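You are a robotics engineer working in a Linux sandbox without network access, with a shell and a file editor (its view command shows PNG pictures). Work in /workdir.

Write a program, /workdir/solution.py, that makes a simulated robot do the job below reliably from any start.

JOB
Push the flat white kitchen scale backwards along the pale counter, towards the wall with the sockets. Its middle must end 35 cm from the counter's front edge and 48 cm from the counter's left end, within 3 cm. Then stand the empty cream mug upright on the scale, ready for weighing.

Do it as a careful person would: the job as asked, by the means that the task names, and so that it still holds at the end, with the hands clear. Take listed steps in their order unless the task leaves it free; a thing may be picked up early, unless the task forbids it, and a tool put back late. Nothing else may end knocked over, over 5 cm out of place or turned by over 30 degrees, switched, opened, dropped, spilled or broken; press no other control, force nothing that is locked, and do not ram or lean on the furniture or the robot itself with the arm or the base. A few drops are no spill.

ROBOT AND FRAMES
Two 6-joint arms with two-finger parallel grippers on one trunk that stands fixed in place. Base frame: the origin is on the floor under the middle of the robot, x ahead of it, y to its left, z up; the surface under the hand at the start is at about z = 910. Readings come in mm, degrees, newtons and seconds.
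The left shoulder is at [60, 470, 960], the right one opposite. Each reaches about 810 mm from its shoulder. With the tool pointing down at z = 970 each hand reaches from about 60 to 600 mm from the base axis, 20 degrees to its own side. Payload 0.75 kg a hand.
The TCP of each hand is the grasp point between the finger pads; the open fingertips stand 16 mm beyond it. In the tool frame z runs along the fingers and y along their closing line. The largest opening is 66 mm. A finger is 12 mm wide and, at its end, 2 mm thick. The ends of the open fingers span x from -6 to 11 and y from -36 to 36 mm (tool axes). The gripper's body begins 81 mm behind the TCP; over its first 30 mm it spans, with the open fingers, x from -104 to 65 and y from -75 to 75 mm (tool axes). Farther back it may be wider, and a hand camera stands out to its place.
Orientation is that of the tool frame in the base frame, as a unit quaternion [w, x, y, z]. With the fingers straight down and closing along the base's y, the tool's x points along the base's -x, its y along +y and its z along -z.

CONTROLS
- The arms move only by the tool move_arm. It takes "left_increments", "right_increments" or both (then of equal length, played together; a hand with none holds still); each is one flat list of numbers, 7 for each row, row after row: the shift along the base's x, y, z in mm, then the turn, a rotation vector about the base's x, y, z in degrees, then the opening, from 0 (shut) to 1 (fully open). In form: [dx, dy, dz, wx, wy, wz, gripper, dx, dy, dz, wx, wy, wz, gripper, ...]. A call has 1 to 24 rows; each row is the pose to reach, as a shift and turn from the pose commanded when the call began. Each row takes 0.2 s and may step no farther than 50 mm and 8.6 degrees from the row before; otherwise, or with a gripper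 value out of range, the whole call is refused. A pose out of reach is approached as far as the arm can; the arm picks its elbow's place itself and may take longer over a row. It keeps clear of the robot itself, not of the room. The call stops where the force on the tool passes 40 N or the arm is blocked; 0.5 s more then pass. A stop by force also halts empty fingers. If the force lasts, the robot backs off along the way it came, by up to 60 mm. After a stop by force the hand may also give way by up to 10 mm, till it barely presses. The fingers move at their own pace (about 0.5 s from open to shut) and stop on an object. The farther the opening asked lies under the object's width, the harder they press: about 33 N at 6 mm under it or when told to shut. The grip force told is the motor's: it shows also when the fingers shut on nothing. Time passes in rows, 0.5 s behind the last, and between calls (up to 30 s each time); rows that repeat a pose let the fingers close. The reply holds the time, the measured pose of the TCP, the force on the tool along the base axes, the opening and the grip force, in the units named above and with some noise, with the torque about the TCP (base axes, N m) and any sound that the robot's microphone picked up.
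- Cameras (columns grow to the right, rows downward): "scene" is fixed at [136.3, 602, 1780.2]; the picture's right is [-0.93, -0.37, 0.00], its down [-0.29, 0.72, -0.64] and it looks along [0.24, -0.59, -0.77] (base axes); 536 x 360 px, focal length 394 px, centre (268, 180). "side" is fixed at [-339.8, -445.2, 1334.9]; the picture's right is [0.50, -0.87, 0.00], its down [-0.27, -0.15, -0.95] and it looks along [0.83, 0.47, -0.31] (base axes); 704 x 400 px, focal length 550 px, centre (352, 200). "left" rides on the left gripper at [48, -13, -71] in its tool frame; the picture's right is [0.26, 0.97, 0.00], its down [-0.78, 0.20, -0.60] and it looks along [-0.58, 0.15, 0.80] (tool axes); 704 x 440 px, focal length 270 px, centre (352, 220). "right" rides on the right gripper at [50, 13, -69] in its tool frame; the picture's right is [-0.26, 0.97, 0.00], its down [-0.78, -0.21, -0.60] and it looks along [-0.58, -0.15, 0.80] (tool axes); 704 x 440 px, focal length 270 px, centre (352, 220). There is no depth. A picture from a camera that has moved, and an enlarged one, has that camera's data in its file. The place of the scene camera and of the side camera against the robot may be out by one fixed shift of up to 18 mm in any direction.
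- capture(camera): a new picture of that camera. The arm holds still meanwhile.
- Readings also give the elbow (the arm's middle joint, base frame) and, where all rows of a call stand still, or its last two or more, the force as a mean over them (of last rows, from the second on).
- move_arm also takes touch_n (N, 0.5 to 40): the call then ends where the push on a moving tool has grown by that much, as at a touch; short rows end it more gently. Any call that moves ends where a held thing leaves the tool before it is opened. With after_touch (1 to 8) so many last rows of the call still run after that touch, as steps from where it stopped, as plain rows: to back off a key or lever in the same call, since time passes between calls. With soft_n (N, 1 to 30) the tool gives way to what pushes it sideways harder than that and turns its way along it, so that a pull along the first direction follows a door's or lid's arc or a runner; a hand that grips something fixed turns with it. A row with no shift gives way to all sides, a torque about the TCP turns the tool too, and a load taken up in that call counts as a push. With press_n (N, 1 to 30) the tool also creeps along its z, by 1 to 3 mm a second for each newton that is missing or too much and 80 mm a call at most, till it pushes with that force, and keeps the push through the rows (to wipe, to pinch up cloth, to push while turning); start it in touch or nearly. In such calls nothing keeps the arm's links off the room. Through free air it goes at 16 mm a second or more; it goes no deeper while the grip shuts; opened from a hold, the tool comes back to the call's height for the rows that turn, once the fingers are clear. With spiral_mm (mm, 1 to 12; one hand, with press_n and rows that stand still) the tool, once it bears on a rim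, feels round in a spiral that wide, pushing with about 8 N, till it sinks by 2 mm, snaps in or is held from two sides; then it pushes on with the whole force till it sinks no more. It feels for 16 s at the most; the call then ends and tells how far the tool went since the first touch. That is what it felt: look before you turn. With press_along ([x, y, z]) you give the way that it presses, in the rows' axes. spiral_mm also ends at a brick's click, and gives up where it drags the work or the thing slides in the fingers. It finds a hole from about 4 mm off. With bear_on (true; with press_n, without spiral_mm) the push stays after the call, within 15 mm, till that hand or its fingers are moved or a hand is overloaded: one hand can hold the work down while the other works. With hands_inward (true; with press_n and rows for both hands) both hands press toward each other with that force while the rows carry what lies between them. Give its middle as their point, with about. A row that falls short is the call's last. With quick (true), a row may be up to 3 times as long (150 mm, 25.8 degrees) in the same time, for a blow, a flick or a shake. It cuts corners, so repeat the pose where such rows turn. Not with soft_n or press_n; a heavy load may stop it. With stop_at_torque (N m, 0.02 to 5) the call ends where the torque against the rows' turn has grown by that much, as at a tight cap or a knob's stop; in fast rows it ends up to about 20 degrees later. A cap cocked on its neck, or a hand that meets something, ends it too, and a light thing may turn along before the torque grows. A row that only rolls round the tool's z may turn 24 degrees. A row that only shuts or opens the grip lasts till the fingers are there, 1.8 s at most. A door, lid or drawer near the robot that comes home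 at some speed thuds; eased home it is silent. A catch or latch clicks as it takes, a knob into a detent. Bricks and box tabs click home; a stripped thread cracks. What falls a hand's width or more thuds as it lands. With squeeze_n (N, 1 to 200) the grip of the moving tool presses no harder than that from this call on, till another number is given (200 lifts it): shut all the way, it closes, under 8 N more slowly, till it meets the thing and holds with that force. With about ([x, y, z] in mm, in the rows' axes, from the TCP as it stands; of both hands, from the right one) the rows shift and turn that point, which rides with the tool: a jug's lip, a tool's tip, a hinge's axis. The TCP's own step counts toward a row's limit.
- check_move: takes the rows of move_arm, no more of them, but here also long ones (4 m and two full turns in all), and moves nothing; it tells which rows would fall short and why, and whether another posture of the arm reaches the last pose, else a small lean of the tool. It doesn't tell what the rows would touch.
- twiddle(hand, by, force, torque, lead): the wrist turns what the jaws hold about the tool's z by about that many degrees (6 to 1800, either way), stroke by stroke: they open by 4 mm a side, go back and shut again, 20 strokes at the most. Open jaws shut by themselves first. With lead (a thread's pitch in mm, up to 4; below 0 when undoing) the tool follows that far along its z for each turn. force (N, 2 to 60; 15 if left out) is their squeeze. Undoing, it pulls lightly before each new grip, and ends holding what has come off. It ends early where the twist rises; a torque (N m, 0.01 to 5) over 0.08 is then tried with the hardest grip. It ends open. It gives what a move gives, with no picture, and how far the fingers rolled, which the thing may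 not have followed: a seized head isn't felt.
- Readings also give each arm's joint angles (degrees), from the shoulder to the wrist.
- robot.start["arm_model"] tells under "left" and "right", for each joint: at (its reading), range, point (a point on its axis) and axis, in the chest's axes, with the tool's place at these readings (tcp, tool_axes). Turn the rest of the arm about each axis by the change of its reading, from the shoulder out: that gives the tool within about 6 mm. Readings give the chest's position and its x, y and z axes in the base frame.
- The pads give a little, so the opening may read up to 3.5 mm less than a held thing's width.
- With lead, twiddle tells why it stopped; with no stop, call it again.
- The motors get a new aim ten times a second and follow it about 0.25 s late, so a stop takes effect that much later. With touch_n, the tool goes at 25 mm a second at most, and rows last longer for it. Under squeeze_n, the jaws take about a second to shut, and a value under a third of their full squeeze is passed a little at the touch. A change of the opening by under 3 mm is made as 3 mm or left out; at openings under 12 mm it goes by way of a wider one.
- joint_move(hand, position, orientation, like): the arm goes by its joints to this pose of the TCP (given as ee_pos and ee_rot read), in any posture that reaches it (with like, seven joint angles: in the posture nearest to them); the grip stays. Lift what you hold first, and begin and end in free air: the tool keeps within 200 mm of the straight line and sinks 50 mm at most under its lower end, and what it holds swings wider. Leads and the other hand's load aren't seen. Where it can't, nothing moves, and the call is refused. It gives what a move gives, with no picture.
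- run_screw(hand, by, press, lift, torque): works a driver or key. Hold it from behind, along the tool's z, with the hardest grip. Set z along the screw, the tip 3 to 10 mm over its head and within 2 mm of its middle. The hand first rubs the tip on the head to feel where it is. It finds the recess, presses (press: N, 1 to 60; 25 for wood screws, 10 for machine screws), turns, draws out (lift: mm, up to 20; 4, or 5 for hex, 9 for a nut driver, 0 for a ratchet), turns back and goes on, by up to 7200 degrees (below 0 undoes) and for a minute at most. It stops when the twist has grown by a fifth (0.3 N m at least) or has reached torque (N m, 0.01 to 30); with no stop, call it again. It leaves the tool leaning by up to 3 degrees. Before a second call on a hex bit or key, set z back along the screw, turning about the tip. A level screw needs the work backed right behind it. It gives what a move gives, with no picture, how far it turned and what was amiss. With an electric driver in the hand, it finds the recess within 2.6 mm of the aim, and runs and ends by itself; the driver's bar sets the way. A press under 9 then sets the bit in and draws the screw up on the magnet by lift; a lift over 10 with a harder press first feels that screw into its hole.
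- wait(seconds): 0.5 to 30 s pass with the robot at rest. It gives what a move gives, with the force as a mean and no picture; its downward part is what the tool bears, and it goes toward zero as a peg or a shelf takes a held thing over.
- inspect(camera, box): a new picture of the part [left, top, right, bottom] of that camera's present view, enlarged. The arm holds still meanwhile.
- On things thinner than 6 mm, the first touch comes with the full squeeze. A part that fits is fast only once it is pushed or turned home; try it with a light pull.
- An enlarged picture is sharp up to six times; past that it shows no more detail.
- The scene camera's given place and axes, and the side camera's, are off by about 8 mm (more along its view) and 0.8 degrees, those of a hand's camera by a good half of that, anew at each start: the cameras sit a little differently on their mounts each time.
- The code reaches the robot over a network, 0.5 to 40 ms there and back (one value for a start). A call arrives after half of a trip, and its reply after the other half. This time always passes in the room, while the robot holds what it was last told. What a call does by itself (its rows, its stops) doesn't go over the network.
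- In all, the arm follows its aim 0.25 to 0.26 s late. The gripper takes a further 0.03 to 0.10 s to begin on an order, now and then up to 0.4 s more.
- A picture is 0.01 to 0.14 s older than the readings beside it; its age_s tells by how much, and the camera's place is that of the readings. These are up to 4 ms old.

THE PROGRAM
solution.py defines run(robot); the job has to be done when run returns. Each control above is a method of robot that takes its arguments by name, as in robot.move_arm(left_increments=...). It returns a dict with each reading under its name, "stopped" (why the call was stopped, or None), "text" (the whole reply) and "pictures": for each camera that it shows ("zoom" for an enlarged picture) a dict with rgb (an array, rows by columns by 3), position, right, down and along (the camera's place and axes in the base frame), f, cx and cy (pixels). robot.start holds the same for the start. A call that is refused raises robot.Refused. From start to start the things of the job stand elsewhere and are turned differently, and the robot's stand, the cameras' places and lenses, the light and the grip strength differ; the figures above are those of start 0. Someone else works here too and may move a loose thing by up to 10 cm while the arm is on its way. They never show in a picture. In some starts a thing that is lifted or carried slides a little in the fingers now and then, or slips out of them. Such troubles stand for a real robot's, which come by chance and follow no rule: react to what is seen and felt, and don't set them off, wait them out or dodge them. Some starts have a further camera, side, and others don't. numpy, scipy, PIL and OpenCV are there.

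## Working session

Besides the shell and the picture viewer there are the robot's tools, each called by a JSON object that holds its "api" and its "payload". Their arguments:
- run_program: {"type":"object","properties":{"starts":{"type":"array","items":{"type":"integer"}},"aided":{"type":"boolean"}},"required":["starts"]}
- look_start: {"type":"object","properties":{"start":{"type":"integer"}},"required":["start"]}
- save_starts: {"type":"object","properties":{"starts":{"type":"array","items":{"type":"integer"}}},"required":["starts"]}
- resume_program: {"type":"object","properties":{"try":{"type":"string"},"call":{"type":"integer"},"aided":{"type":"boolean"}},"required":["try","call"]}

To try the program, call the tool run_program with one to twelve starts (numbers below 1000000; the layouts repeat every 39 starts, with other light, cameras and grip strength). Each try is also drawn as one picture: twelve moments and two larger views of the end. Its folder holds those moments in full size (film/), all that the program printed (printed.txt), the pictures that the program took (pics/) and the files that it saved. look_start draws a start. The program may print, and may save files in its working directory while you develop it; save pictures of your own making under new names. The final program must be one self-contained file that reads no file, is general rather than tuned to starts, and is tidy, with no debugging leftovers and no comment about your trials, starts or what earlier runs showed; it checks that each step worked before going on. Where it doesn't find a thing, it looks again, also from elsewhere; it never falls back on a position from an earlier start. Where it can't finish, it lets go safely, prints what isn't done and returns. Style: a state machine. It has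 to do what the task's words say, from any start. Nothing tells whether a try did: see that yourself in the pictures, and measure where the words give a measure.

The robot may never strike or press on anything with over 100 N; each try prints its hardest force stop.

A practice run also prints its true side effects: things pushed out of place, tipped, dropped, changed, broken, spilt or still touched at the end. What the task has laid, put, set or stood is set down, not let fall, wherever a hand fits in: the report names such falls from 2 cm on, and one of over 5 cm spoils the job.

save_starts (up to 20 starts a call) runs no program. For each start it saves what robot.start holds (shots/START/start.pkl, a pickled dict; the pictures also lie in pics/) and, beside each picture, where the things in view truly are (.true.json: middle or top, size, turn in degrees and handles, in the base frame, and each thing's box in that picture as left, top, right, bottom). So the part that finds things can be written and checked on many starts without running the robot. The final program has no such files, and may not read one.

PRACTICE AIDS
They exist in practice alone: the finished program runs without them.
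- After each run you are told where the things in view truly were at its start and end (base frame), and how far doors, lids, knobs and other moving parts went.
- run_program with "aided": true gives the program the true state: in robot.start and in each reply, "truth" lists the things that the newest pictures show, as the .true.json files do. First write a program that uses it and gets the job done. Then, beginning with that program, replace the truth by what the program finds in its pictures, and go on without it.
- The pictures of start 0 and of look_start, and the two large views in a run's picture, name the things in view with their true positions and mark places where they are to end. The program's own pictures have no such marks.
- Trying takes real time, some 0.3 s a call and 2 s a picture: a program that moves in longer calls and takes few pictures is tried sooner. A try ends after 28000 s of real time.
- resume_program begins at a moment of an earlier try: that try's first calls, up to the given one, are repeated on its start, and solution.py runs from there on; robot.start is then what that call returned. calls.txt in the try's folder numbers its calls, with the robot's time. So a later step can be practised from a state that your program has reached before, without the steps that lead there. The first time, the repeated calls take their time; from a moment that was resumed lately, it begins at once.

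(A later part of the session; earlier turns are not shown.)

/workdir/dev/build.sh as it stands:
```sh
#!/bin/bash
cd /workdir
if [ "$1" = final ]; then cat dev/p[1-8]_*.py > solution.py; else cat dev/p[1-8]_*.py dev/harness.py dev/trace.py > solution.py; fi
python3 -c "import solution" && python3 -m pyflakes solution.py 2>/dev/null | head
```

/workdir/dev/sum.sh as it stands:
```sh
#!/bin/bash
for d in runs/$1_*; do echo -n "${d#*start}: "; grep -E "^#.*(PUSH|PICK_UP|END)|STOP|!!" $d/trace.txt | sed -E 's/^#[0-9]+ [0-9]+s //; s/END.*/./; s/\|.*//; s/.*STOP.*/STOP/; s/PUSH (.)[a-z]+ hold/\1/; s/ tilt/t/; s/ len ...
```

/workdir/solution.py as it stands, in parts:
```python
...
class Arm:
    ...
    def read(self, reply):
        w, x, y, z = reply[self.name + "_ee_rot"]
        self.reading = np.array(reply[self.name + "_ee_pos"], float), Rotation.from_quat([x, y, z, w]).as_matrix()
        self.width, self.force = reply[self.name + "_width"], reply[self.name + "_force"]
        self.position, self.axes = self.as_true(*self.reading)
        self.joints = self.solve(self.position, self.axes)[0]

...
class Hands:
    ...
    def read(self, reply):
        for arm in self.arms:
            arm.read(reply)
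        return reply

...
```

{"api": "run_program", "payload": {"starts": [79,82,89,91,92,95,117,118,119,120,121,122], "aided": true}}

```text
start 79: the program ran to its end; ended at 370 s after 234 calls; force stops 0; side effects: none; picture: runs/018_start79/film.png
truly, at the start (base frame, mm): kitchen scale middle [443.0, -26.0, 919.0], turned -90.0 degrees; tea counter worktop top [579.0, -400.0, 910.0], turned -90.0 degrees; mug middle [397.0, 129.0, 957.0], turned -165.0 degrees; kitchen scale tare button middle [357.0, -81.0, 929.0], slid to -0.0 (shut 0.0, open 2.0); teaspoon middle [370.0, -450.0, 917.0], turned 90.0 degrees; mug middle [500.0, 268.0, 957.0], turned 90.0 degrees; kettle switch middle [573.0, 133.0, 948.0], turned to 0.0 degrees (shut 0.0, open 14.0); electric cooking pot heat dial middle [553.0, -460.0, 962.0], turned to 210.0 degrees (shut 210.0, open 0.0); top tea counter drawer middle [516.0, 38.0, 787.0], slid to 0.0 (shut 0.0, open 475.0); kettle lid middle [671.0, 185.0, 1125.0], turned to -0.0 degrees (shut 0.0, open 82.0); kettle middle [670.0, 157.0, 1024.0], turned -90.0 degrees
truly, at the end (base frame, mm): kitchen scale middle [627.0, -127.0, 919.0], turned -92.0 degrees; tea counter worktop top [579.0, -400.0, 910.0], turned -90.0 degrees; mug middle [622.0, -132.0, 975.0], turned -157.0 degrees; dial middle [380.0, -620.0, 958.0], turned to 0.0 degrees (shut 0.0, open 355.0); teaspoon middle [370.0, -450.0, 917.0], turned 90.0 degrees; kitchen timer middle [380.0, -620.0, 927.0], turned -90.0 degrees; electric cooking pot heat dial middle [553.0, -460.0, 962.0], turned to 210.0 degrees (shut 210.0, open 0.0); mug middle [500.0, 268.0, 957.0], turned 90.0 degrees; electric cooking pot lid middle [683.0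, -460.0, 1125.0], turned -90.0 degrees; electric cooking pot middle [683.0, -460.0, 1005.0], turned -90.0 degrees
truly, parts that move: kitchen scale tare button slides from 0 (shut) to 2 (open) mm: -0 at the start, -0 to -0 on the way, -0 at the end; kettle switch turns from 0 (shut) to 14 (open) degrees: 0 at the start, 0 to 0 on the way, 0 at the end; electric cooking pot heat dial turns from 210 (shut) to 0 (open) degrees: 210 at the start, 210 to 210 on the way, 210 at the end; top tea counter drawer slides from 0 (shut) to 475 (open) mm: 0 at the start, 0 to 0 on the way, 0 at the end; kettle lid turns from 0 (shut) to 82 (open) degrees: -0 at the start, -0 to -0 on the way, -0 at the end; dial turns from 0 (shut) to 355 (open) degrees: 0 at the start, 0 to 0 on the way, 0 at the end; second tea counter drawer slides from 0 (shut) to 475 (open) mm: 0 at the start, 0 to 0 on the way, 0 at the end
feel_height: the scale isn't before the fingers
Done.

start 82: the program ran to its end; ended at 185 s after 120 calls; force stops 0; side effects: none; picture: runs/018_start82/film.png
truly, at the start (base frame, mm): kitchen scale middle [462.0, -140.0, 919.0], turned -90.0 degrees; tea counter worktop top [579.0, -400.0, 910.0], turned -90.0 degrees; mug middle [343.0, 129.0, 957.0], turned -138.0 degrees; kitchen scale tare button middle [376.0, -195.0, 929.0], slid to -0.0 (shut 0.0, open 2.0); mug middle [383.0, 268.0, 957.0], turned 90.0 degrees; kettle switch middle [573.0, 133.0, 948.0], turned to 0.0 degrees (shut 0.0, open 14.0); teaspoon middle [370.0, -450.0, 917.0], turned 90.0 degrees; top tea counter drawer middle [516.0, 38.0, 787.0], slid to 0.0 (shut 0.0, open 475.0); kettle lid middle [671.0, 185.0, 1125.0], turned to -0.0 degrees (shut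 0.0, open 82.0); kettle middle [670.0, 157.0, 1024.0], turned -90.0 degrees; kettle base middle [670.0, 188.0, 921.0], turned -90.0 degrees
truly, at the end (base frame, mm): kitchen scale middle [623.0, -132.0, 919.0], turned -89.0 degrees; tea counter worktop top [579.0, -400.0, 910.0], turned -90.0 degrees; mug middle [613.0, -143.0, 975.0], turned -164.0 degrees; dial middle [380.0, -620.0, 958.0], turned to 0.0 degrees (shut 0.0, open 355.0); teaspoon middle [370.0, -450.0, 917.0], turned 90.0 degrees; kitchen timer middle [380.0, -620.0, 927.0], turned -90.0 degrees; mug middle [383.0, 268.0, 957.0], turned 90.0 degrees; electric cooking pot heat dial middle [553.0, -460.0, 962.0], turned to 210.0 degrees (shut 210.0, open 0.0); electric cooking pot lid middle [683.0, -460.0, 1125.0], turned -90.0 degrees; electric cooking pot middle [683.0, -460.0, 1005.0], turned -90.0 degrees
truly, parts that move: kitchen scale tare button slides from 0 (shut) to 2 (open) mm: -0 at the start, -0 to -0 on the way, -0 at the end; kettle switch turns from 0 (shut) to 14 (open) degrees: 0 at the start, 0 to 0 on the way, 0 at the end; top tea counter drawer slides from 0 (shut) to 475 (open) mm: 0 at the start, 0 to 0 on the way, 0 at the end; kettle lid turns from 0 (shut) to 82 (open) degrees: -0 at the start, -0 to -0 on the way, -0 at the end; dial turns from 0 (shut) to 355 (open) degrees: 0 at the start, 0 to 0 on the way, 0 at the end; electric cooking pot heat dial turns from 210 (shut) to 0 (open) degrees: 210 at the start, 210 to 210 on the way, 210 at the end; wall cupboard light button slides from 0 (shut) to 2 (open) mm: -0 at the start, -0 to -0 on the way, -0 at the end; second tea counter drawer slides from 0 (shut) to 475 (open) mm: 0 at the start, 0 to 0 on the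 way, 0 at the end
pick_up: the mug isn't where it was
Done.

start 89: the program ran to its end; ended at 198 s after 129 calls; force stops 0; side effects: none; picture: runs/018_start89/film.png
truly, at the start (base frame, mm): kitchen scale middle [467.0, -107.0, 919.0], turned -90.0 degrees; tea counter worktop top [579.0, -400.0, 910.0], turned -90.0 degrees; mug middle [320.0, 87.0, 957.0], turned 166.0 degrees; kitchen scale tare button middle [381.0, -162.0, 929.0], slid to -0.0 (shut 0.0, open 2.0); teaspoon middle [370.0, -450.0, 917.0], turned 90.0 degrees; mug middle [509.0, 268.0, 957.0], turned 90.0 degrees; kettle switch middle [573.0, 133.0, 948.0], turned to 0.0 degrees (shut 0.0, open 14.0); electric cooking pot heat dial middle [553.0, -460.0, 962.0], turned to 210.0 degrees (shut 210.0, open 0.0); kettle lid middle [671.0, 185.0, 1125.0], turned to -0.0 degrees (shut 0.0, open 82.0); top tea counter drawer middle [516.0, 38.0, 787.0], slid to 0.0 (shut 0.0, open 475.0); kettle middle [670.0, 157.0, 1024.0], turned -90.0 degrees; kettle base middle [670.0, 188.0, 921.0], turned -90.0 degrees
truly, at the end (base frame, mm): kitchen scale middle [626.0, -136.0, 919.0], turned -89.0 degrees; tea counter worktop top [579.0, -400.0, 910.0], turned -90.0 degrees; mug middle [644.0, -132.0, 975.0], turned 88.0 degrees; teaspoon middle [370.0, -450.0, 917.0], turned 90.0 degrees; dial middle [380.0, -620.0, 958.0], turned to 0.0 degrees (shut 0.0, open 355.0); kitchen timer middle [380.0, -620.0, 927.0], turned -90.0 degrees; electric cooking pot heat dial middle [553.0, -460.0, 962.0], turned to 210.0 degrees (shut 210.0, open 0.0); mug middle [509.0, 268.0, 957.0], turned 90.0 degrees; electric cooking pot lid middle [683.0, -460.0, 1125.0], turned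 -90.0 degrees
truly, parts that move: kitchen scale tare button slides from 0 (shut) to 2 (open) mm: -0 at the start, -0 to -0 on the way, -0 at the end; kettle switch turns from 0 (shut) to 14 (open) degrees: 0 at the start, 0 to 0 on the way, 0 at the end; electric cooking pot heat dial turns from 210 (shut) to 0 (open) degrees: 210 at the start, 210 to 210 on the way, 210 at the end; kettle lid turns from 0 (shut) to 82 (open) degrees: -0 at the start, -0 to -0 on the way, -0 at the end; top tea counter drawer slides from 0 (shut) to 475 (open) mm: 0 at the start, 0 to 0 on the way, 0 at the end; dial turns from 0 (shut) to 355 (open) degrees: 0 at the start, 0 to 0 on the way, 0 at the end; second tea counter drawer slides from 0 (shut) to 475 (open) mm: 0 at the start, 0 to 0 on the way, 0 at the end
push: the scale isn't before the fingers
Done.

start 91: the program ran to its end; ended at 263 s after 172 calls; force stops 0; side effects: none; picture: runs/018_start91/film.png
truly, at the start (base frame, mm): kitchen scale middle [439.0, -67.0, 919.0], turned -90.0 degrees; tea counter worktop top [579.0, -400.0, 910.0], turned -90.0 degrees; mug middle [438.0, 90.0, 957.0], turned -165.0 degrees; kitchen scale tare button middle [353.0, -122.0, 929.0], slid to -0.0 (shut 0.0, open 2.0); teaspoon middle [370.0, -450.0, 917.0], turned 90.0 degrees; kettle switch middle [573.0, 133.0, 948.0], turned to 0.0 degrees (shut 0.0, open 14.0); mug middle [521.0, 268.0, 957.0], turned 90.0 degrees; top tea counter drawer middle [516.0, 38.0, 787.0], slid to 0.0 (shut 0.0, open 475.0); kettle lid middle [671.0, 185.0, 1125.0], turned to -0.0 degrees (shut 0.0, open 82.0); electric cooking pot heat dial middle [553.0, -460.0, 962.0], turned to 210.0 degrees (shut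 210.0, open 0.0); kettle middle [670.0, 157.0, 1024.0], turned -90.0 degrees; kettle base middle [670.0, 188.0, 921.0], turned -90.0 degrees
truly, at the end (base frame, mm): kitchen scale middle [627.0, -123.0, 919.0], turned -90.0 degrees; tea counter worktop top [579.0, -400.0, 910.0], turned -90.0 degrees; mug middle [619.0, -140.0, 975.0], turned -157.0 degrees; teaspoon middle [370.0, -450.0, 917.0], turned 90.0 degrees; dial middle [380.0, -620.0, 958.0], turned to 0.0 degrees (shut 0.0, open 355.0); kitchen timer middle [380.0, -620.0, 927.0], turned -90.0 degrees; electric cooking pot heat dial middle [553.0, -460.0, 962.0], turned to 210.0 degrees (shut 210.0, open 0.0); mug middle [521.0, 268.0, 957.0], turned 90.0 degrees; electric cooking pot lid middle [683.0, -460.0, 1125.0], turned -90.0 degrees; electric cooking pot middle [683.0, -460.0, 1005.0], turned -90.0 degrees
truly, parts that move: kitchen scale tare button slides from 0 (shut) to 2 (open) mm: -0 at the start, -0 to -0 on the way, -0 at the end; kettle switch turns from 0 (shut) to 14 (open) degrees: 0 at the start, 0 to 0 on the way, 0 at the end; top tea counter drawer slides from 0 (shut) to 475 (open) mm: 0 at the start, 0 to 0 on the way, 0 at the end; kettle lid turns from 0 (shut) to 82 (open) degrees: -0 at the start, -0 to -0 on the way, -0 at the end; electric cooking pot heat dial turns from 210 (shut) to 0 (open) degrees: 210 at the start, 210 to 210 on the way, 210 at the end; dial turns from 0 (shut) to 355 (open) degrees: 0 at the start, 0 to 0 on the way, 0 at the end; second tea counter drawer slides from 0 (shut) to 475 (open) mm: 0 at the start, 0 to 0 on the way, 0 at the end
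Done.

start 92: the program ran to its end; ended at 197 s after 126 calls; force stops 0; side effects: none; picture: runs/018_start92/film.png
truly, at the start (base frame, mm): kitchen scale middle [366.0, 29.0, 919.0], turned -90.0 degrees; tea counter worktop top [579.0, -200.0, 910.0], turned -90.0 degrees; mug middle [343.0, 203.0, 957.0], turned -180.0 degrees; kitchen scale tare button middle [280.0, -26.0, 929.0], slid to -0.0 (shut 0.0, open 2.0); mug middle [430.0, 370.0, 957.0], turned 90.0 degrees; teaspoon middle [370.0, -250.0, 917.0], turned 90.0 degrees; kettle switch middle [573.0, 333.0, 948.0], turned to 0.0 degrees (shut 0.0, open 14.0); electric cooking pot heat dial middle [553.0, -260.0, 962.0], turned to 210.0 degrees (shut 210.0, open 0.0); top tea counter drawer middle [516.0, 238.0, 787.0], slid to 0.0 (shut 0.0, open 475.0); dial middle [380.0, -420.0, 958.0], turned to 0.0 degrees (shut 0.0, open 355.0); kitchen timer middle [380.0, -420.0, 927.0], turned -90.0 degrees; kettle lid middle [670.0, 385.0, 1125.0], turned to -0.0 degrees (shut 0.0, open 82.0); kettle middle [670.0, 357.0, 1024.0], turned -90.0 degrees; electric cooking pot lid middle [683.0, -260.0, 1125.0], turned -90.0 degrees
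truly, at the end (base frame, mm): kitchen scale middle [625.0, 66.0, 919.0], turned -92.0 degrees; tea counter worktop top [579.0, -200.0, 910.0], turned -90.0 degrees; mug middle [642.0, 41.0, 975.0], turned -69.0 degrees; dial middle [380.0, -420.0, 958.0], turned to 0.0 degrees (shut 0.0, open 355.0); kitchen timer middle [380.0, -420.0, 927.0], turned -90.0 degrees; mug middle [430.0, 370.0, 957.0], turned 90.0 degrees; teaspoon middle [370.0, -250.0, 917.0], turned 90.0 degrees; induction plate heat dial middle [429.0, -760.0, 947.0], turned to 210.0 degrees (shut 210.0, open 0.0); kettle switch middle [573.0, 333.0, 948.0], turned to 0.0 degrees (shut 0.0, open 14.0); electric cooking pot heat dial middle [553.0, -260.0, 962.0], turned to 210.0 degrees (shut 210.0, open 0.0); kettle lid middle [670.0, 385.0, 1125.0], turned to -0.0 degrees (shut 0.0, open 82.0); induction plate middle [605.0, -680.0, 942.0], turned -90.0 degrees; kettle middle [670.0, 357.0, 1024.0], turned -90.0 degrees
truly, parts that move: kitchen scale tare button slides from 0 (shut) to 2 (open) mm: -0 at the start, -0 to -0 on the way, -0 at the end; kettle switch turns from 0 (shut) to 14 (open) degrees: 0 at the start, 0 to 0 on the way, 0 at the end; electric cooking pot heat dial turns from 210 (shut) to 0 (open) degrees: 210 at the start, 210 to 210 on the way, 210 at the end; top tea counter drawer slides from 0 (shut) to 475 (open) mm: 0 at the start, 0 to 0 on the way, 0 at the end; dial turns from 0 (shut) to 355 (open) degrees: 0 at the start, 0 to 0 on the way, 0 at the end; kettle lid turns from 0 (shut) to 82 (open) degrees: -0 at the start, -0 to -0 on the way, -0 at the end; induction plate heat dial turns from 210 (shut) to 0 (open) degrees: 210 at the start, 210 to 210 on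 the way, 210 at the end; second tea counter drawer slides from 0 (shut) to 475 (open) mm: 0 at the start, 0 to 0 on the way, 0 at the end
feel_height: the scale isn't before the fingers
Done.

start 95: the program ran to its end; ended at 151 s after 84 calls; force stops 0; side effects: none; picture: runs/018_start95/film.png
truly, at the start (base frame, mm): kitchen scale middle [559.0, 47.0, 919.0], turned -90.0 degrees; tea counter worktop top [579.0, -200.0, 910.0], turned -90.0 degrees; mug middle [318.0, 221.0, 957.0], turned -30.0 degrees; teaspoon middle [370.0, -250.0, 917.0], turned 90.0 degrees; kitchen scale tare button middle [473.0, -8.0, 929.0], slid to -0.0 (shut 0.0, open 2.0); mug middle [478.0, 468.0, 957.0], turned 90.0 degrees; kettle switch middle [573.0, 333.0, 948.0], turned to 0.0 degrees (shut 0.0, open 14.0); electric cooking pot heat dial middle [553.0, -260.0, 962.0], turned to 210.0 degrees (shut 210.0, open 0.0); kettle lid middle [671.0, 385.0, 1125.0], turned to -0.0 degrees (shut 0.0, open 82.0); top tea counter drawer middle [516.0, 238.0, 787.0], slid to 0.0 (shut 0.0, open 475.0); kettle middle [670.0, 357.0, 1024.0], turned -90.0 degrees; dial middle [380.0, -420.0, 958.0], turned to 0.0 degrees (shut 0.0, open 355.0); kitchen timer middle [380.0, -420.0, 927.0], turned -90.0 degrees; kettle base middle [670.0, 388.0, 921.0], turned -90.0 degrees; electric cooking pot lid middle [683.0, -260.0, 1125.0], turned -90.0 degrees
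truly, at the end (base frame, mm): kitchen scale middle [619.0, 64.0, 919.0], turned -90.0 degrees; tea counter worktop top [579.0, -200.0, 910.0], turned -90.0 degrees; mug middle [627.0, 60.0, 975.0], turned -68.0 degrees; dial middle [380.0, -420.0, 958.0], turned to 0.0 degrees (shut 0.0, open 355.0); kitchen timer middle [380.0, -420.0, 927.0], turned -90.0 degrees; mug middle [478.0, 468.0, 957.0], turned 90.0 degrees; teaspoon middle [370.0, -250.0, 917.0], turned 90.0 degrees; induction plate heat dial middle [429.0, -760.0, 947.0], turned to 210.0 degrees (shut 210.0, open 0.0); kettle switch middle [573.0, 333.0, 948.0], turned to 0.0 degrees (shut 0.0, open 14.0); electric cooking pot heat dial middle [553.0, -260.0, 962.0], turned to 210.0 degrees (shut 210.0, open 0.0); kettle lid middle [671.0, 385.0, 1125.0], turned to -0.0 degrees (shut 0.0, open 82.0); induction plate middle [605.0, -680.0, 942.0], turned -90.0 degrees; kettle middle [670.0, 357.0, 1024.0], turned -90.0 degrees
truly, parts that move: kitchen scale tare button slides from 0 (shut) to 2 (open) mm: -0 at the start, -0 to -0 on the way, -0 at the end; kettle switch turns from 0 (shut) to 14 (open) degrees: 0 at the start, 0 to 0 on the way, 0 at the end; electric cooking pot heat dial turns from 210 (shut) to 0 (open) degrees: 210 at the start, 210 to 210 on the way, 210 at the end; kettle lid turns from 0 (shut) to 82 (open) degrees: -0 at the start, -0 to -0 on the way, -0 at the end; top tea counter drawer slides from 0 (shut) to 475 (open) mm: 0 at the start, 0 to 0 on the way, 0 at the end; dial turns from 0 (shut) to 355 (open) degrees: 0 at the start, 0 to 0 on the way, 0 at the end; induction plate heat dial turns from 210 (shut) to 0 (open) degrees: 210 at the start, 210 to 210 on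 the way, 210 at the end; second tea counter drawer slides from 0 (shut) to 475 (open) mm: 0 at the start, 0 to 0 on the way, 0 at the end
pick_up: the mug isn't where it was
Done.

start 117: the program ran to its end; ended at 155 s after 113 calls; force stops 0; side effects: none; picture: runs/018_start117/film.png
truly, at the start (base frame, mm): kitchen scale middle [484.0, -253.0, 919.0], turned -90.0 degrees; tea counter worktop top [579.0, -450.0, 910.0], turned -90.0 degrees; mug middle [342.0, -63.0, 957.0], turned -89.0 degrees; kitchen scale tare button middle [398.0, -308.0, 929.0], slid to -0.0 (shut 0.0, open 2.0); teaspoon middle [370.0, -500.0, 917.0], turned 90.0 degrees; mug middle [491.0, 218.0, 957.0], turned 90.0 degrees; electric cooking pot heat dial middle [553.0, -510.0, 962.0], turned to 210.0 degrees (shut 210.0, open 0.0); dial middle [380.0, -670.0, 958.0], turned to 0.0 degrees (shut 0.0, open 355.0); electric cooking pot lid middle [683.0, -510.0, 1125.0], turned -90.0 degrees; kitchen timer middle [380.0, -670.0, 927.0], turned -90.0 degrees; electric cooking pot middle [683.0, -510.0, 1005.0], turned -90.0 degrees; kettle lid middle [671.0, 135.0, 1125.0], turned to -0.0 degrees (shut 0.0, open 82.0)
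truly, at the end (base frame, mm): kitchen scale middle [630.0, -182.0, 919.0], turned -92.0 degrees; tea counter worktop top [579.0, -450.0, 910.0], turned -90.0 degrees; mug middle [642.0, -202.0, 975.0], turned -50.0 degrees; teaspoon middle [370.0, -500.0, 917.0], turned 90.0 degrees; dial middle [380.0, -670.0, 958.0], turned to 0.0 degrees (shut 0.0, open 355.0); kitchen timer middle [380.0, -670.0, 927.0], turned -90.0 degrees; electric cooking pot heat dial middle [553.0, -510.0, 962.0], turned to 210.0 degrees (shut 210.0, open 0.0); mug middle [491.0, 218.0, 957.0], turned 90.0 degrees; electric cooking pot lid middle [683.0, -510.0, 1125.0], turned -90.0 degrees; kitchen scale tare button middle [543.0, -234.0, 929.0], slid to -0.0 (shut 0.0, open 2.0)
truly, parts that move: kitchen scale tare button slides from 0 (shut) to 2 (open) mm: -0 at the start, -0 to -0 on the way, -0 at the end; electric cooking pot heat dial turns from 210 (shut) to 0 (open) degrees: 210 at the start, 210 to 210 on the way, 210 at the end; dial turns from 0 (shut) to 355 (open) degrees: 0 at the start, 0 to 0 on the way, 0 at the end; kettle lid turns from 0 (shut) to 82 (open) degrees: -0 at the start, -0 to -0 on the way, -0 at the end; kettle switch turns from 0 (shut) to 14 (open) degrees: 0 at the start, 0 to 0 on the way, 0 at the end; top tea counter drawer slides from 0 (shut) to 475 (open) mm: 0 at the start, 0 to 0 on the way, 0 at the end; second tea counter drawer slides from 0 (shut) to 475 (open) mm: 0 at the start, 0 to 0 on the way, 0 at the end
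Done.

start 118: the program ran to its end; ended at 265 s after 164 calls; force stops 0; side effects: none; picture: runs/018_start118/film.png
truly, at the start (base frame, mm): kitchen scale middle [443.0, -26.0, 919.0], turned -90.0 degrees; tea counter worktop top [579.0, -400.0, 910.0], turned -90.0 degrees; mug middle [397.0, 129.0, 957.0], turned -165.0 degrees; kitchen scale tare button middle [357.0, -81.0, 929.0], slid to -0.0 (shut 0.0, open 2.0); teaspoon middle [370.0, -450.0, 917.0], turned 90.0 degrees; mug middle [500.0, 268.0, 957.0], turned 90.0 degrees; kettle switch middle [573.0, 133.0, 948.0], turned to 0.0 degrees (shut 0.0, open 14.0); electric cooking pot heat dial middle [553.0, -460.0, 962.0], turned to 210.0 degrees (shut 210.0, open 0.0); kettle lid middle [671.0, 185.0, 1125.0], turned to -0.0 degrees (shut 0.0, open 82.0); top tea counter drawer middle [516.0, 38.0, 787.0], slid to 0.0 (shut 0.0, open 475.0); kettle middle [670.0, 157.0, 1024.0], turned -90.0 degrees
truly, at the end (base frame, mm): kitchen scale middle [622.0, -127.0, 919.0], turned -91.0 degrees; tea counter worktop top [579.0, -400.0, 910.0], turned -90.0 degrees; mug middle [612.0, -126.0, 975.0], turned -147.0 degrees; dial middle [380.0, -620.0, 958.0], turned to 0.0 degrees (shut 0.0, open 355.0); teaspoon middle [370.0, -450.0, 917.0], turned 90.0 degrees; kitchen timer middle [380.0, -620.0, 927.0], turned -90.0 degrees; electric cooking pot heat dial middle [553.0, -460.0, 962.0], turned to 210.0 degrees (shut 210.0, open 0.0); mug middle [500.0, 268.0, 957.0], turned 90.0 degrees; electric cooking pot lid middle [683.0, -460.0, 1125.0], turned -90.0 degrees; electric cooking pot middle [683.0, -460.0, 1005.0], turned -90.0 degrees
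truly, parts that move: kitchen scale tare button slides from 0 (shut) to 2 (open) mm: -0 at the start, -0 to -0 on the way, -0 at the end; kettle switch turns from 0 (shut) to 14 (open) degrees: 0 at the start, 0 to 0 on the way, 0 at the end; electric cooking pot heat dial turns from 210 (shut) to 0 (open) degrees: 210 at the start, 210 to 210 on the way, 210 at the end; kettle lid turns from 0 (shut) to 82 (open) degrees: -0 at the start, -0 to -0 on the way, -0 at the end; top tea counter drawer slides from 0 (shut) to 475 (open) mm: 0 at the start, 0 to 0 on the way, 0 at the end; dial turns from 0 (shut) to 355 (open) degrees: 0 at the start, 0 to 0 on the way, 0 at the end
Done.

start 119: the program ran to its end; ended at 211 s after 144 calls; force stops 0; side effects: none; picture: runs/018_start119/film.png
truly, at the start (base frame, mm): kitchen scale middle [416.0, -60.0, 919.0], turned -90.0 degrees; tea counter worktop top [579.0, -400.0, 910.0], turned -90.0 degrees; mug middle [431.0, 131.0, 957.0], turned -21.0 degrees; kitchen scale tare button middle [330.0, -115.0, 929.0], slid to -0.0 (shut 0.0, open 2.0); mug middle [481.0, 268.0, 957.0], turned 90.0 degrees; teaspoon middle [370.0, -450.0, 917.0], turned 90.0 degrees; kettle switch middle [573.0, 133.0, 948.0], turned to 0.0 degrees (shut 0.0, open 14.0); top tea counter drawer middle [516.0, 38.0, 787.0], slid to 0.0 (shut 0.0, open 475.0); electric cooking pot heat dial middle [553.0, -460.0, 962.0], turned to 210.0 degrees (shut 210.0, open 0.0); kettle lid middle [671.0, 185.0, 1125.0], turned to -0.0 degrees (shut 0.0, open 82.0); kettle middle [670.0, 157.0, 1024.0], turned -90.0 degrees; kettle base middle [670.0, 188.0, 921.0], turned -90.0 degrees
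truly, at the end (base frame, mm): kitchen scale middle [626.0, -124.0, 919.0], turned -87.0 degrees; tea counter worktop top [579.0, -400.0, 910.0], turned -90.0 degrees; mug middle [640.0, -142.0, 975.0], turned -18.0 degrees; dial middle [380.0, -620.0, 958.0], turned to 0.0 degrees (shut 0.0, open 355.0); teaspoon middle [370.0, -450.0, 917.0], turned 90.0 degrees; kitchen timer middle [380.0, -620.0, 927.0], turned -90.0 degrees; electric cooking pot heat dial middle [553.0, -460.0, 962.0], turned to 210.0 degrees (shut 210.0, open 0.0); mug middle [481.0, 268.0, 957.0], turned 90.0 degrees; electric cooking pot lid middle [683.0, -460.0, 1125.0], turned -90.0 degrees
truly, parts that move: kitchen scale tare button slides from 0 (shut) to 2 (open) mm: -0 at the start, -0 to -0 on the way, -0 at the end; kettle switch turns from 0 (shut) to 14 (open) degrees: 0 at the start, 0 to 0 on the way, 0 at the end; top tea counter drawer slides from 0 (shut) to 475 (open) mm: 0 at the start, 0 to 0 on the way, 0 at the end; electric cooking pot heat dial turns from 210 (shut) to 0 (open) degrees: 210 at the start, 210 to 210 on the way, 210 at the end; kettle lid turns from 0 (shut) to 82 (open) degrees: -0 at the start, -0 to -0 on the way, -0 at the end; dial turns from 0 (shut) to 355 (open) degrees: 0 at the start, 0 to 0 on the way, 0 at the end; second tea counter drawer slides from 0 (shut) to 475 (open) mm: 0 at the start, 0 to 0 on the way, 0 at the end
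pick_up: the mug isn't where it was
Done.

start 120: the program ran to its end; ended at 198 s after 127 calls; force stops 0; side effects: none; picture: runs/018_start120/film.png
truly, at the start (base frame, mm): kitchen scale middle [398.0, -190.0, 919.0], turned -90.0 degrees; tea counter worktop top [579.0, -400.0, 910.0], turned -90.0 degrees; mug middle [320.0, 24.0, 957.0], turned -24.0 degrees; kitchen scale tare button middle [312.0, -245.0, 929.0], slid to -0.0 (shut 0.0, open 2.0); teaspoon middle [370.0, -450.0, 917.0], turned 90.0 degrees; mug middle [430.0, 233.0, 957.0], turned 90.0 degrees; electric cooking pot heat dial middle [553.0, -460.0, 962.0], turned to 210.0 degrees (shut 210.0, open 0.0); dial middle [380.0, -620.0, 958.0], turned to 0.0 degrees (shut 0.0, open 355.0); kitchen timer middle [380.0, -620.0, 927.0], turned -90.0 degrees; kettle switch middle [573.0, 133.0, 948.0], turned to 0.0 degrees (shut 0.0, open 14.0); electric cooking pot lid middle [683.0, -460.0, 1125.0], turned -90.0 degrees; electric cooking pot middle [683.0, -460.0, 1005.0], turned -90.0 degrees; top tea counter drawer middle [516.0, 38.0, 787.0], slid to 0.0 (shut 0.0, open 475.0); kettle lid middle [671.0, 185.0, 1125.0], turned to -0.0 degrees (shut 0.0, open 82.0); kettle middle [670.0, 157.0, 1024.0], turned -90.0 degrees
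truly, at the end (base frame, mm): kitchen scale middle [622.0, -124.0, 919.0], turned -88.0 degrees; tea counter worktop top [579.0, -400.0, 910.0], turned -90.0 degrees; mug middle [637.0, -122.0, 975.0], turned -23.0 degrees; dial middle [380.0, -620.0, 958.0], turned to 0.0 degrees (shut 0.0, open 355.0); teaspoon middle [370.0, -450.0, 917.0], turned 90.0 degrees; kitchen timer middle [380.0, -620.0, 927.0], turned -90.0 degrees; electric cooking pot heat dial middle [553.0, -460.0, 962.0], turned to 210.0 degrees (shut 210.0, open 0.0); mug middle [430.0, 233.0, 957.0], turned 90.0 degrees; electric cooking pot lid middle [683.0, -460.0, 1125.0], turned -90.0 degrees; electric cooking pot middle [683.0, -460.0, 1005.0], turned -90.0 degrees
truly, parts that move: kitchen scale tare button slides from 0 (shut) to 2 (open) mm: -0 at the start, -0 to -0 on the way, -0 at the end; electric cooking pot heat dial turns from 210 (shut) to 0 (open) degrees: 210 at the start, 210 to 210 on the way, 210 at the end; dial turns from 0 (shut) to 355 (open) degrees: 0 at the start, 0 to 0 on the way, 0 at the end; kettle switch turns from 0 (shut) to 14 (open) degrees: 0 at the start, 0 to 0 on the way, 0 at the end; top tea counter drawer slides from 0 (shut) to 475 (open) mm: 0 at the start, 0 to 0 on the way, 0 at the end; kettle lid turns from 0 (shut) to 82 (open) degrees: -0 at the start, -0 to -0 on the way, -0 at the end; second tea counter drawer slides from 0 (shut) to 475 (open) mm: 0 at the start, 0 to 0 on the way, 0 at the end
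Done.

start 121: the program ran to its end; ended at 188 s after 120 calls; force stops 0; side effects: none; picture: runs/018_start121/film.png
truly, at the start (base frame, mm): kitchen scale middle [462.0, -140.0, 919.0], turned -90.0 degrees; tea counter worktop top [579.0, -400.0, 910.0], turned -90.0 degrees; mug middle [343.0, 129.0, 957.0], turned -138.0 degrees; kitchen scale tare button middle [376.0, -195.0, 929.0], slid to -0.0 (shut 0.0, open 2.0); mug middle [383.0, 268.0, 957.0], turned 90.0 degrees; teaspoon middle [370.0, -450.0, 917.0], turned 90.0 degrees; kettle switch middle [573.0, 133.0, 948.0], turned to 0.0 degrees (shut 0.0, open 14.0); top tea counter drawer middle [516.0, 38.0, 787.0], slid to 0.0 (shut 0.0, open 475.0); kettle lid middle [671.0, 185.0, 1125.0], turned to -0.0 degrees (shut 0.0, open 82.0); kettle middle [670.0, 157.0, 1024.0], turned -90.0 degrees; kettle base middle [670.0, 188.0, 921.0], turned -90.0 degrees
truly, at the end (base frame, mm): kitchen scale middle [623.0, -130.0, 919.0], turned -88.0 degrees; tea counter worktop top [579.0, -400.0, 910.0], turned -90.0 degrees; mug middle [625.0, -130.0, 975.0], turned -134.0 degrees; teaspoon middle [370.0, -450.0, 917.0], turned 90.0 degrees; dial middle [380.0, -620.0, 958.0], turned to 0.0 degrees (shut 0.0, open 355.0); kitchen timer middle [380.0, -620.0, 927.0], turned -90.0 degrees; mug middle [383.0, 268.0, 957.0], turned 90.0 degrees; electric cooking pot heat dial middle [553.0, -460.0, 962.0], turned to 210.0 degrees (shut 210.0, open 0.0); electric cooking pot lid middle [683.0, -460.0, 1125.0], turned -90.0 degrees; electric cooking pot middle [683.0, -460.0, 1005.0], turned -90.0 degrees
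truly, parts that move: kitchen scale tare button slides from 0 (shut) to 2 (open) mm: -0 at the start, -0 to -0 on the way, -0 at the end; kettle switch turns from 0 (shut) to 14 (open) degrees: 0 at the start, 0 to 0 on the way, 0 at the end; top tea counter drawer slides from 0 (shut) to 475 (open) mm: 0 at the start, 0 to 0 on the way, 0 at the end; kettle lid turns from 0 (shut) to 82 (open) degrees: -0 at the start, -0 to -0 on the way, -0 at the end; dial turns from 0 (shut) to 355 (open) degrees: 0 at the start, 0 to 0 on the way, 0 at the end; electric cooking pot heat dial turns from 210 (shut) to 0 (open) degrees: 210 at the start, 210 to 210 on the way, 210 at the end; second tea counter drawer slides from 0 (shut) to 475 (open) mm: 0 at the start, 0 to 0 on the way, 0 at the end
feel_height: the scale isn't before the fingers
Done.

start 122: the program ran to its end; ended at 159 s after 116 calls; force stops 0; side effects: none; picture: runs/018_start122/film.png
truly, at the start (base frame, mm): kitchen scale middle [370.0, -165.0, 919.0], turned -90.0 degrees; tea counter worktop top [579.0, -400.0, 910.0], turned -90.0 degrees; mug middle [343.0, 63.0, 957.0], turned 7.0 degrees; kitchen scale tare button middle [284.0, -220.0, 929.0], slid to -0.0 (shut 0.0, open 2.0); mug middle [430.0, 185.0, 957.0], turned 90.0 degrees; teaspoon middle [370.0, -450.0, 917.0], turned 90.0 degrees; electric cooking pot heat dial middle [553.0, -460.0, 962.0], turned to 210.0 degrees (shut 210.0, open 0.0); kettle switch middle [573.0, 133.0, 948.0], turned to 0.0 degrees (shut 0.0, open 14.0); top tea counter drawer middle [516.0, 38.0, 787.0], slid to 0.0 (shut 0.0, open 475.0); electric cooking pot lid middle [683.0, -460.0, 1125.0], turned -90.0 degrees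; dial middle [380.0, -620.0, 958.0], turned to 0.0 degrees (shut 0.0, open 355.0); kettle lid middle [671.0, 185.0, 1125.0], turned to -0.0 degrees (shut 0.0, open 82.0); kettle middle [670.0, 157.0, 1024.0], turned -90.0 degrees; kitchen timer middle [380.0, -620.0, 927.0], turned -90.0 degrees; electric cooking pot middle [683.0, -460.0, 1005.0], turned -90.0 degrees; kettle base middle [670.0, 188.0, 921.0], turned -90.0 degrees
truly, at the end (base frame, mm): kitchen scale middle [625.0, -133.0, 919.0], turned -92.0 degrees; tea counter worktop top [579.0, -400.0, 910.0], turned -90.0 degrees; mug middle [639.0, -142.0, 975.0], turned -2.0 degrees; dial middle [380.0, -620.0, 958.0], turned to 0.0 degrees (shut 0.0, open 355.0); teaspoon middle [370.0, -450.0, 917.0], turned 90.0 degrees; kitchen timer middle [380.0, -620.0, 927.0], turned -90.0 degrees; electric cooking pot heat dial middle [553.0, -460.0, 962.0], turned to 210.0 degrees (shut 210.0, open 0.0); mug middle [430.0, 185.0, 957.0], turned 90.0 degrees; electric cooking pot lid middle [683.0, -460.0, 1125.0], turned -90.0 degrees; electric cooking pot middle [683.0, -460.0, 1005.0], turned -90.0 degrees
truly, parts that move: kitchen scale tare button slides from 0 (shut) to 2 (open) mm: -0 at the start, -0 to -0 on the way, -0 at the end; electric cooking pot heat dial turns from 210 (shut) to 0 (open) degrees: 210 at the start, 210 to 210 on the way, 210 at the end; kettle switch turns from 0 (shut) to 14 (open) degrees: 0 at the start, 0 to 0 on the way, 0 at the end; top tea counter drawer slides from 0 (shut) to 475 (open) mm: 0 at the start, 0 to 0 on the way, 0 at the end; dial turns from 0 (shut) to 355 (open) degrees: 0 at the start, 0 to 0 on the way, 0 at the end; kettle lid turns from 0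 (shut) to 82 (open) degrees: -0 at the start, -0 to -0 on the way, -0 at the end; second tea counter drawer slides from 0 (shut) to 475 (open) mm: 0 at the start, 0 to 0 on the way, 0 at the end
Done.
```

```bash
cd /workdir && mkdir -p dev/bak018 && cp dev/p?_*.py dev/bak018/ && dev/sum.sh 018 | cut -c1-260; dev/build.sh final; python3 - <<'E'
import ast,re,collections
s=open('solution.py').read(); t=ast.parse(s)
names=collections.Counter(re.findall(r'[A-Za-z_]\w*',re.sub(r'""".*?"""','',re.sub(r'#.*','',s),flags=re.S)))
defs=set()
for n in ast.walk(t):
    if isinstance(n,(ast.FunctionDef,ast.ClassDef)): defs.add(n.name)
    if isinstance(n,ast.Name) and isinstance(n.ctx,ast.Store): defs.add(n.id)
    if isinstance(n,ast.Attribute) and isinstance(n.ctx,ast.Store): defs.add(n.attr)
    if isinstance(n,ast.alias): defs.add((n.asname or n.name))
print('unused',[d for d in defs if names[d]<2])
for f in ast.walk(t):
    if isinstance(f,ast.FunctionDef):
        st={n.id for n in ast.walk(f) if isinstance(n,ast.Name) and isinstance(n.ctx,ast.Store)}|{a.arg for a in f.args.args}
        ld={n.id for n in ast.walk(f) if isinstance(n,ast.Name) and isinstance(n.ctx,ast.Load)}
        if st-ld-{'_','self','cls'}: print(f.name,st-ld-{'_','self'})
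L=s.split('\n'); print(len(L),[sum(len(l)>k for l in L) for k in (100,120,130)])
E
grep -n '.\{121,\}' dev/p?_*.py | cut -d: -f1 | uniq -c
```

```text
117: r42t18L94 r42t18L74 [r t33] . 
118: [l t6] l-66t30L132 r0t18L98 [l t6] [r t39] . 
119: l-48t30L121 r0t18L109 [l t6] <the mug isn't where it was> [l t6] [r t36] . 
120: r0t18L115^ r42t18L128 [r t42] . 
121: r0t18L139 <the scale isn't before the fingers> r0t18L70 r30t18L26 [r t45] . 
122: r0t18L190^ r36t18L73 [r t36] . 
79: [l t6] l-66t30L133 <the scale isn't before the fingers> l-42t18L30 r0t18L149^ l-36t42L32 r0t18L46 [l t6] [r t39] . 
82: r0t18L142 r0t18L26 [l t6] <the mug isn't where it was> [r t39] . 
89: r-36t0L53 <the scale isn't before the fingers> r0t18L107 r42t18L70 [r t39] . 
91: [l t6] l-54t30L93 r0t18L109 [l t6] [r t39] . 
92: l0t18L182^ <the scale isn't before the fingers> r54t24L166 l0t30L83 [l t48] . 
95: r30t42L72 [l t45] <the mug isn't where it was> [l t48] . 
unused []
1751 [232, 38, 7]
      1 dev/p2_view.py
      5 dev/p3_scale.py
      3 dev/p4_corner.py
      4 dev/p5_mug.py
      6 dev/p6_arm.py
     14 dev/p7_plan.py
      5 dev/p8_job.py
```

```bash
cd /workdir && grep -n '.\{121,\}' dev/p?_*.py | sed 's/^dev\/\(p.\)_[a-z]*.py/\1/'
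```

```text
p2:26:        return replace(self, position=pivot + turned @ (self.position - self.pivot), pivot=pivot, axes=turned @ self.axes)
p3:73:    patch, image = middle + grid(span(half[0], step), span(half[1], step)), blur(-grey(pick(view.tone, pixels)), smoothing)
p3:74:    scores = max((correlate(image, scale_print(patch, max(0.35, 0.55 * size), digits)[0]) for digits in (15.0, 25.0)), key=np.max)
p3:91:    patch, offsets = grid(span(DISPLAY_HALF[0] + 5, 1), span(DISPLAY_HALF[1] + 5, 1)), grid(span(reach, 1), span(reach, 1))
p3:113:    parts = DISPLAY + grid(span(9, 1.5), span(26, 2)), DISPLAY + grid([-18.0, 18.0, 24.0, 30.0], span(40, 4)), BUTTON + 6.5 * RING
p3:118:    return (np.median(green(display)) - np.median(green(beside)) > 0.012 + 0.05 * max(white - np.percentile(grey(display), 70), 0)
p4:63:    local = np.concatenate([grid([0.0], -np.arange(15.0, 700.0, 8.0))[0], grid(np.arange(20.0, 260.0, 5.0), [0.0])[:, 0]])
p4:73:        return np.concatenate([0.5 * np.arctan(misses), mark_errors(seen, place, marks), (p[5:8] + tilt) / CAMERA_SLACK])
p4:90:    return replace(seen, free=read.free), place, xy, np.sqrt(np.trace(spread[:2, :2] + spread[3:5, 3:5] - 2 * spread[:2, 3:5]))
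p5:57:    score = blur(np.tile(share(np.clip(ridge, -0.2, 0.2) * seen, seen, 1, 4), 3)[None], 1.5)[0, len(angles):-len(angles)]
p5:80:            parts.append((at_height(flank, mug.rim - np.arange(10.0, 80.0, 7.0)), np.tile(-side * UP, (10, 1)), np.zeros(10, bool)))
p5:90:        return np.where(inner[:, None], 0.5 * steps(grey(smooth), pixels, normals, 1.2), -steps(creaminess, pixels, normals, 1.2))
p5:125:    """The standing mugs in a picture, as pairs of kind and mug: those on the counter, the clearest first, then one on the scale."""
p6:12:                                     for a in corners for b in corners if (a < b).sum() == 1 and (a <= b).all()]), axis=0)
p6:24:                           box_edges([-104, -22, -135], [-30, 22, -92], 40), box_edges([-30, -30, -215], [30, 30, -130], 90)])
p6:62:        self.camera = replace(camera, position=(camera.position - self.position) @ self.axes, axes=self.axes.T @ camera.axes)
p6:150:        for axis, sense, excess in ((2, 1, FREE_AIR_Z - hull[..., 2].min(1)), (0, -1, hull[..., 0].max(1) - FREE_AIR_X)):
p6:155:        effort = np.maximum(norm(np.diff(places, axis=0)) / 36, norm(rotation_vector(turns[1:] @ turns[:-1].swapaxes(1, 2))) / rad(6))
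p6:199:            points = np.concatenate([finger, finger[[0, 0, 3, 3]] + [[4, 0, -4], [0, 0, -25], [-2, 0, -6], [5, 0, -50]]])
p7:45:            hidden |= (norm(points[:, :2] + nearest[..., None] * level - mug.xy) < MUG_RADIUS + 6) & (points[:, 2] < mug.rim - 35)
p7:60:    lengths = np.maximum((FREE_AIR_Z - hull[:, 2].min()) / ways[:, 2], (hull[:, 0].max() - FREE_AIR_X) / np.maximum(-ways[:, 0], 0.01))
p7:96:    wanted = at_height(corner + [[0, -200], [0, -280], [0, -360], [0, -440], [130, 0], [180, 0], [0, 70], [80, 70]], COUNTER_Z)
p7:144:    holds = [Hold(Place(-SCALE_HALF * direction(way), way).outward([0.0, offset]), way, way, abs(way) / 2 + abs(offset) / 30)
p7:164:        """The tool's pose when it has gone so far from its first touch. It comes at a side squarely, at a corner aslant."""
p7:204:            clear, unlittered = room.clearance(placed(arm.hull(), positions, axes)).min(), push.litter_clearance(room, scale)
p7:223:            costs = (sum(1 + holds[k].cost for k in chosen) + (misses / 6) ** 2 + min(steepness, 2) ** 2 * lengths[:, -1] / 130
p7:225:            for i in np.flatnonzero((lengths.min(1) > 8) & (misses < min(norm(goal - scale.xy) - 5, GOAL_TOLERANCE - 3))):
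p7:231:    """The first of the pushes that bring the scale to its goal, with the cost of them all; None if that isn't under most."""
p7:259:    """A grip on a mug's wall, one finger inside: on the hand's left (side 1) or right, the hand leaning along the wall."""
p7:323:    costs[able] = np.where(clear > 10, np.maximum(28 - clear, 0) / 12 + (np.maximum(36 - spare[able], 0) / 13) ** 2, np.inf)
p7:344:        for via in ((mug.xy + end) / 2, np.array([min(mug.xy[0], 450), end[1] + 50]), np.array([330.0, (mug.xy[1] + end[1]) / 2])):
p7:350:            if (spare.min() > 4 and np.abs(np.diff(joints, axis=0)).max() < rad(20) and load.min() > min(15, load[0] - 1)
p7:365:    gaps, ways = np.minimum(from_scale(scale, spots), room.mug_clearance(at_height(spots[:, None], COUNTER_Z))), norm(spots - mug.xy)
p8:63:        The soft joints keep the touch light; the nearer the shoulder, the stiffer they are and the shorter the steps."""
p8:120:    tried holds the eyes that each state has looked from since something was last moved: a second look is from elsewhere."""
p8:265:        if miss > (GOAL_TOLERANCE if loaded else min(11 + 1.5 * self.pushes, GOAL_TOLERANCE - 6)) and self.pushes < self.MOST_PUSHES:
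p8:380:        hands, carry, pinch, arm, tried = self.hands, self.plan, self.plan.pinch, self.plan.pinch.arm, self.tried["pick_up"]
p8:415:        self.hands.feel_down(self.pinch.arm, *self.pinch.pose(carry.target.xy, carry.target.rim, carry.heading + carry.turn))
```

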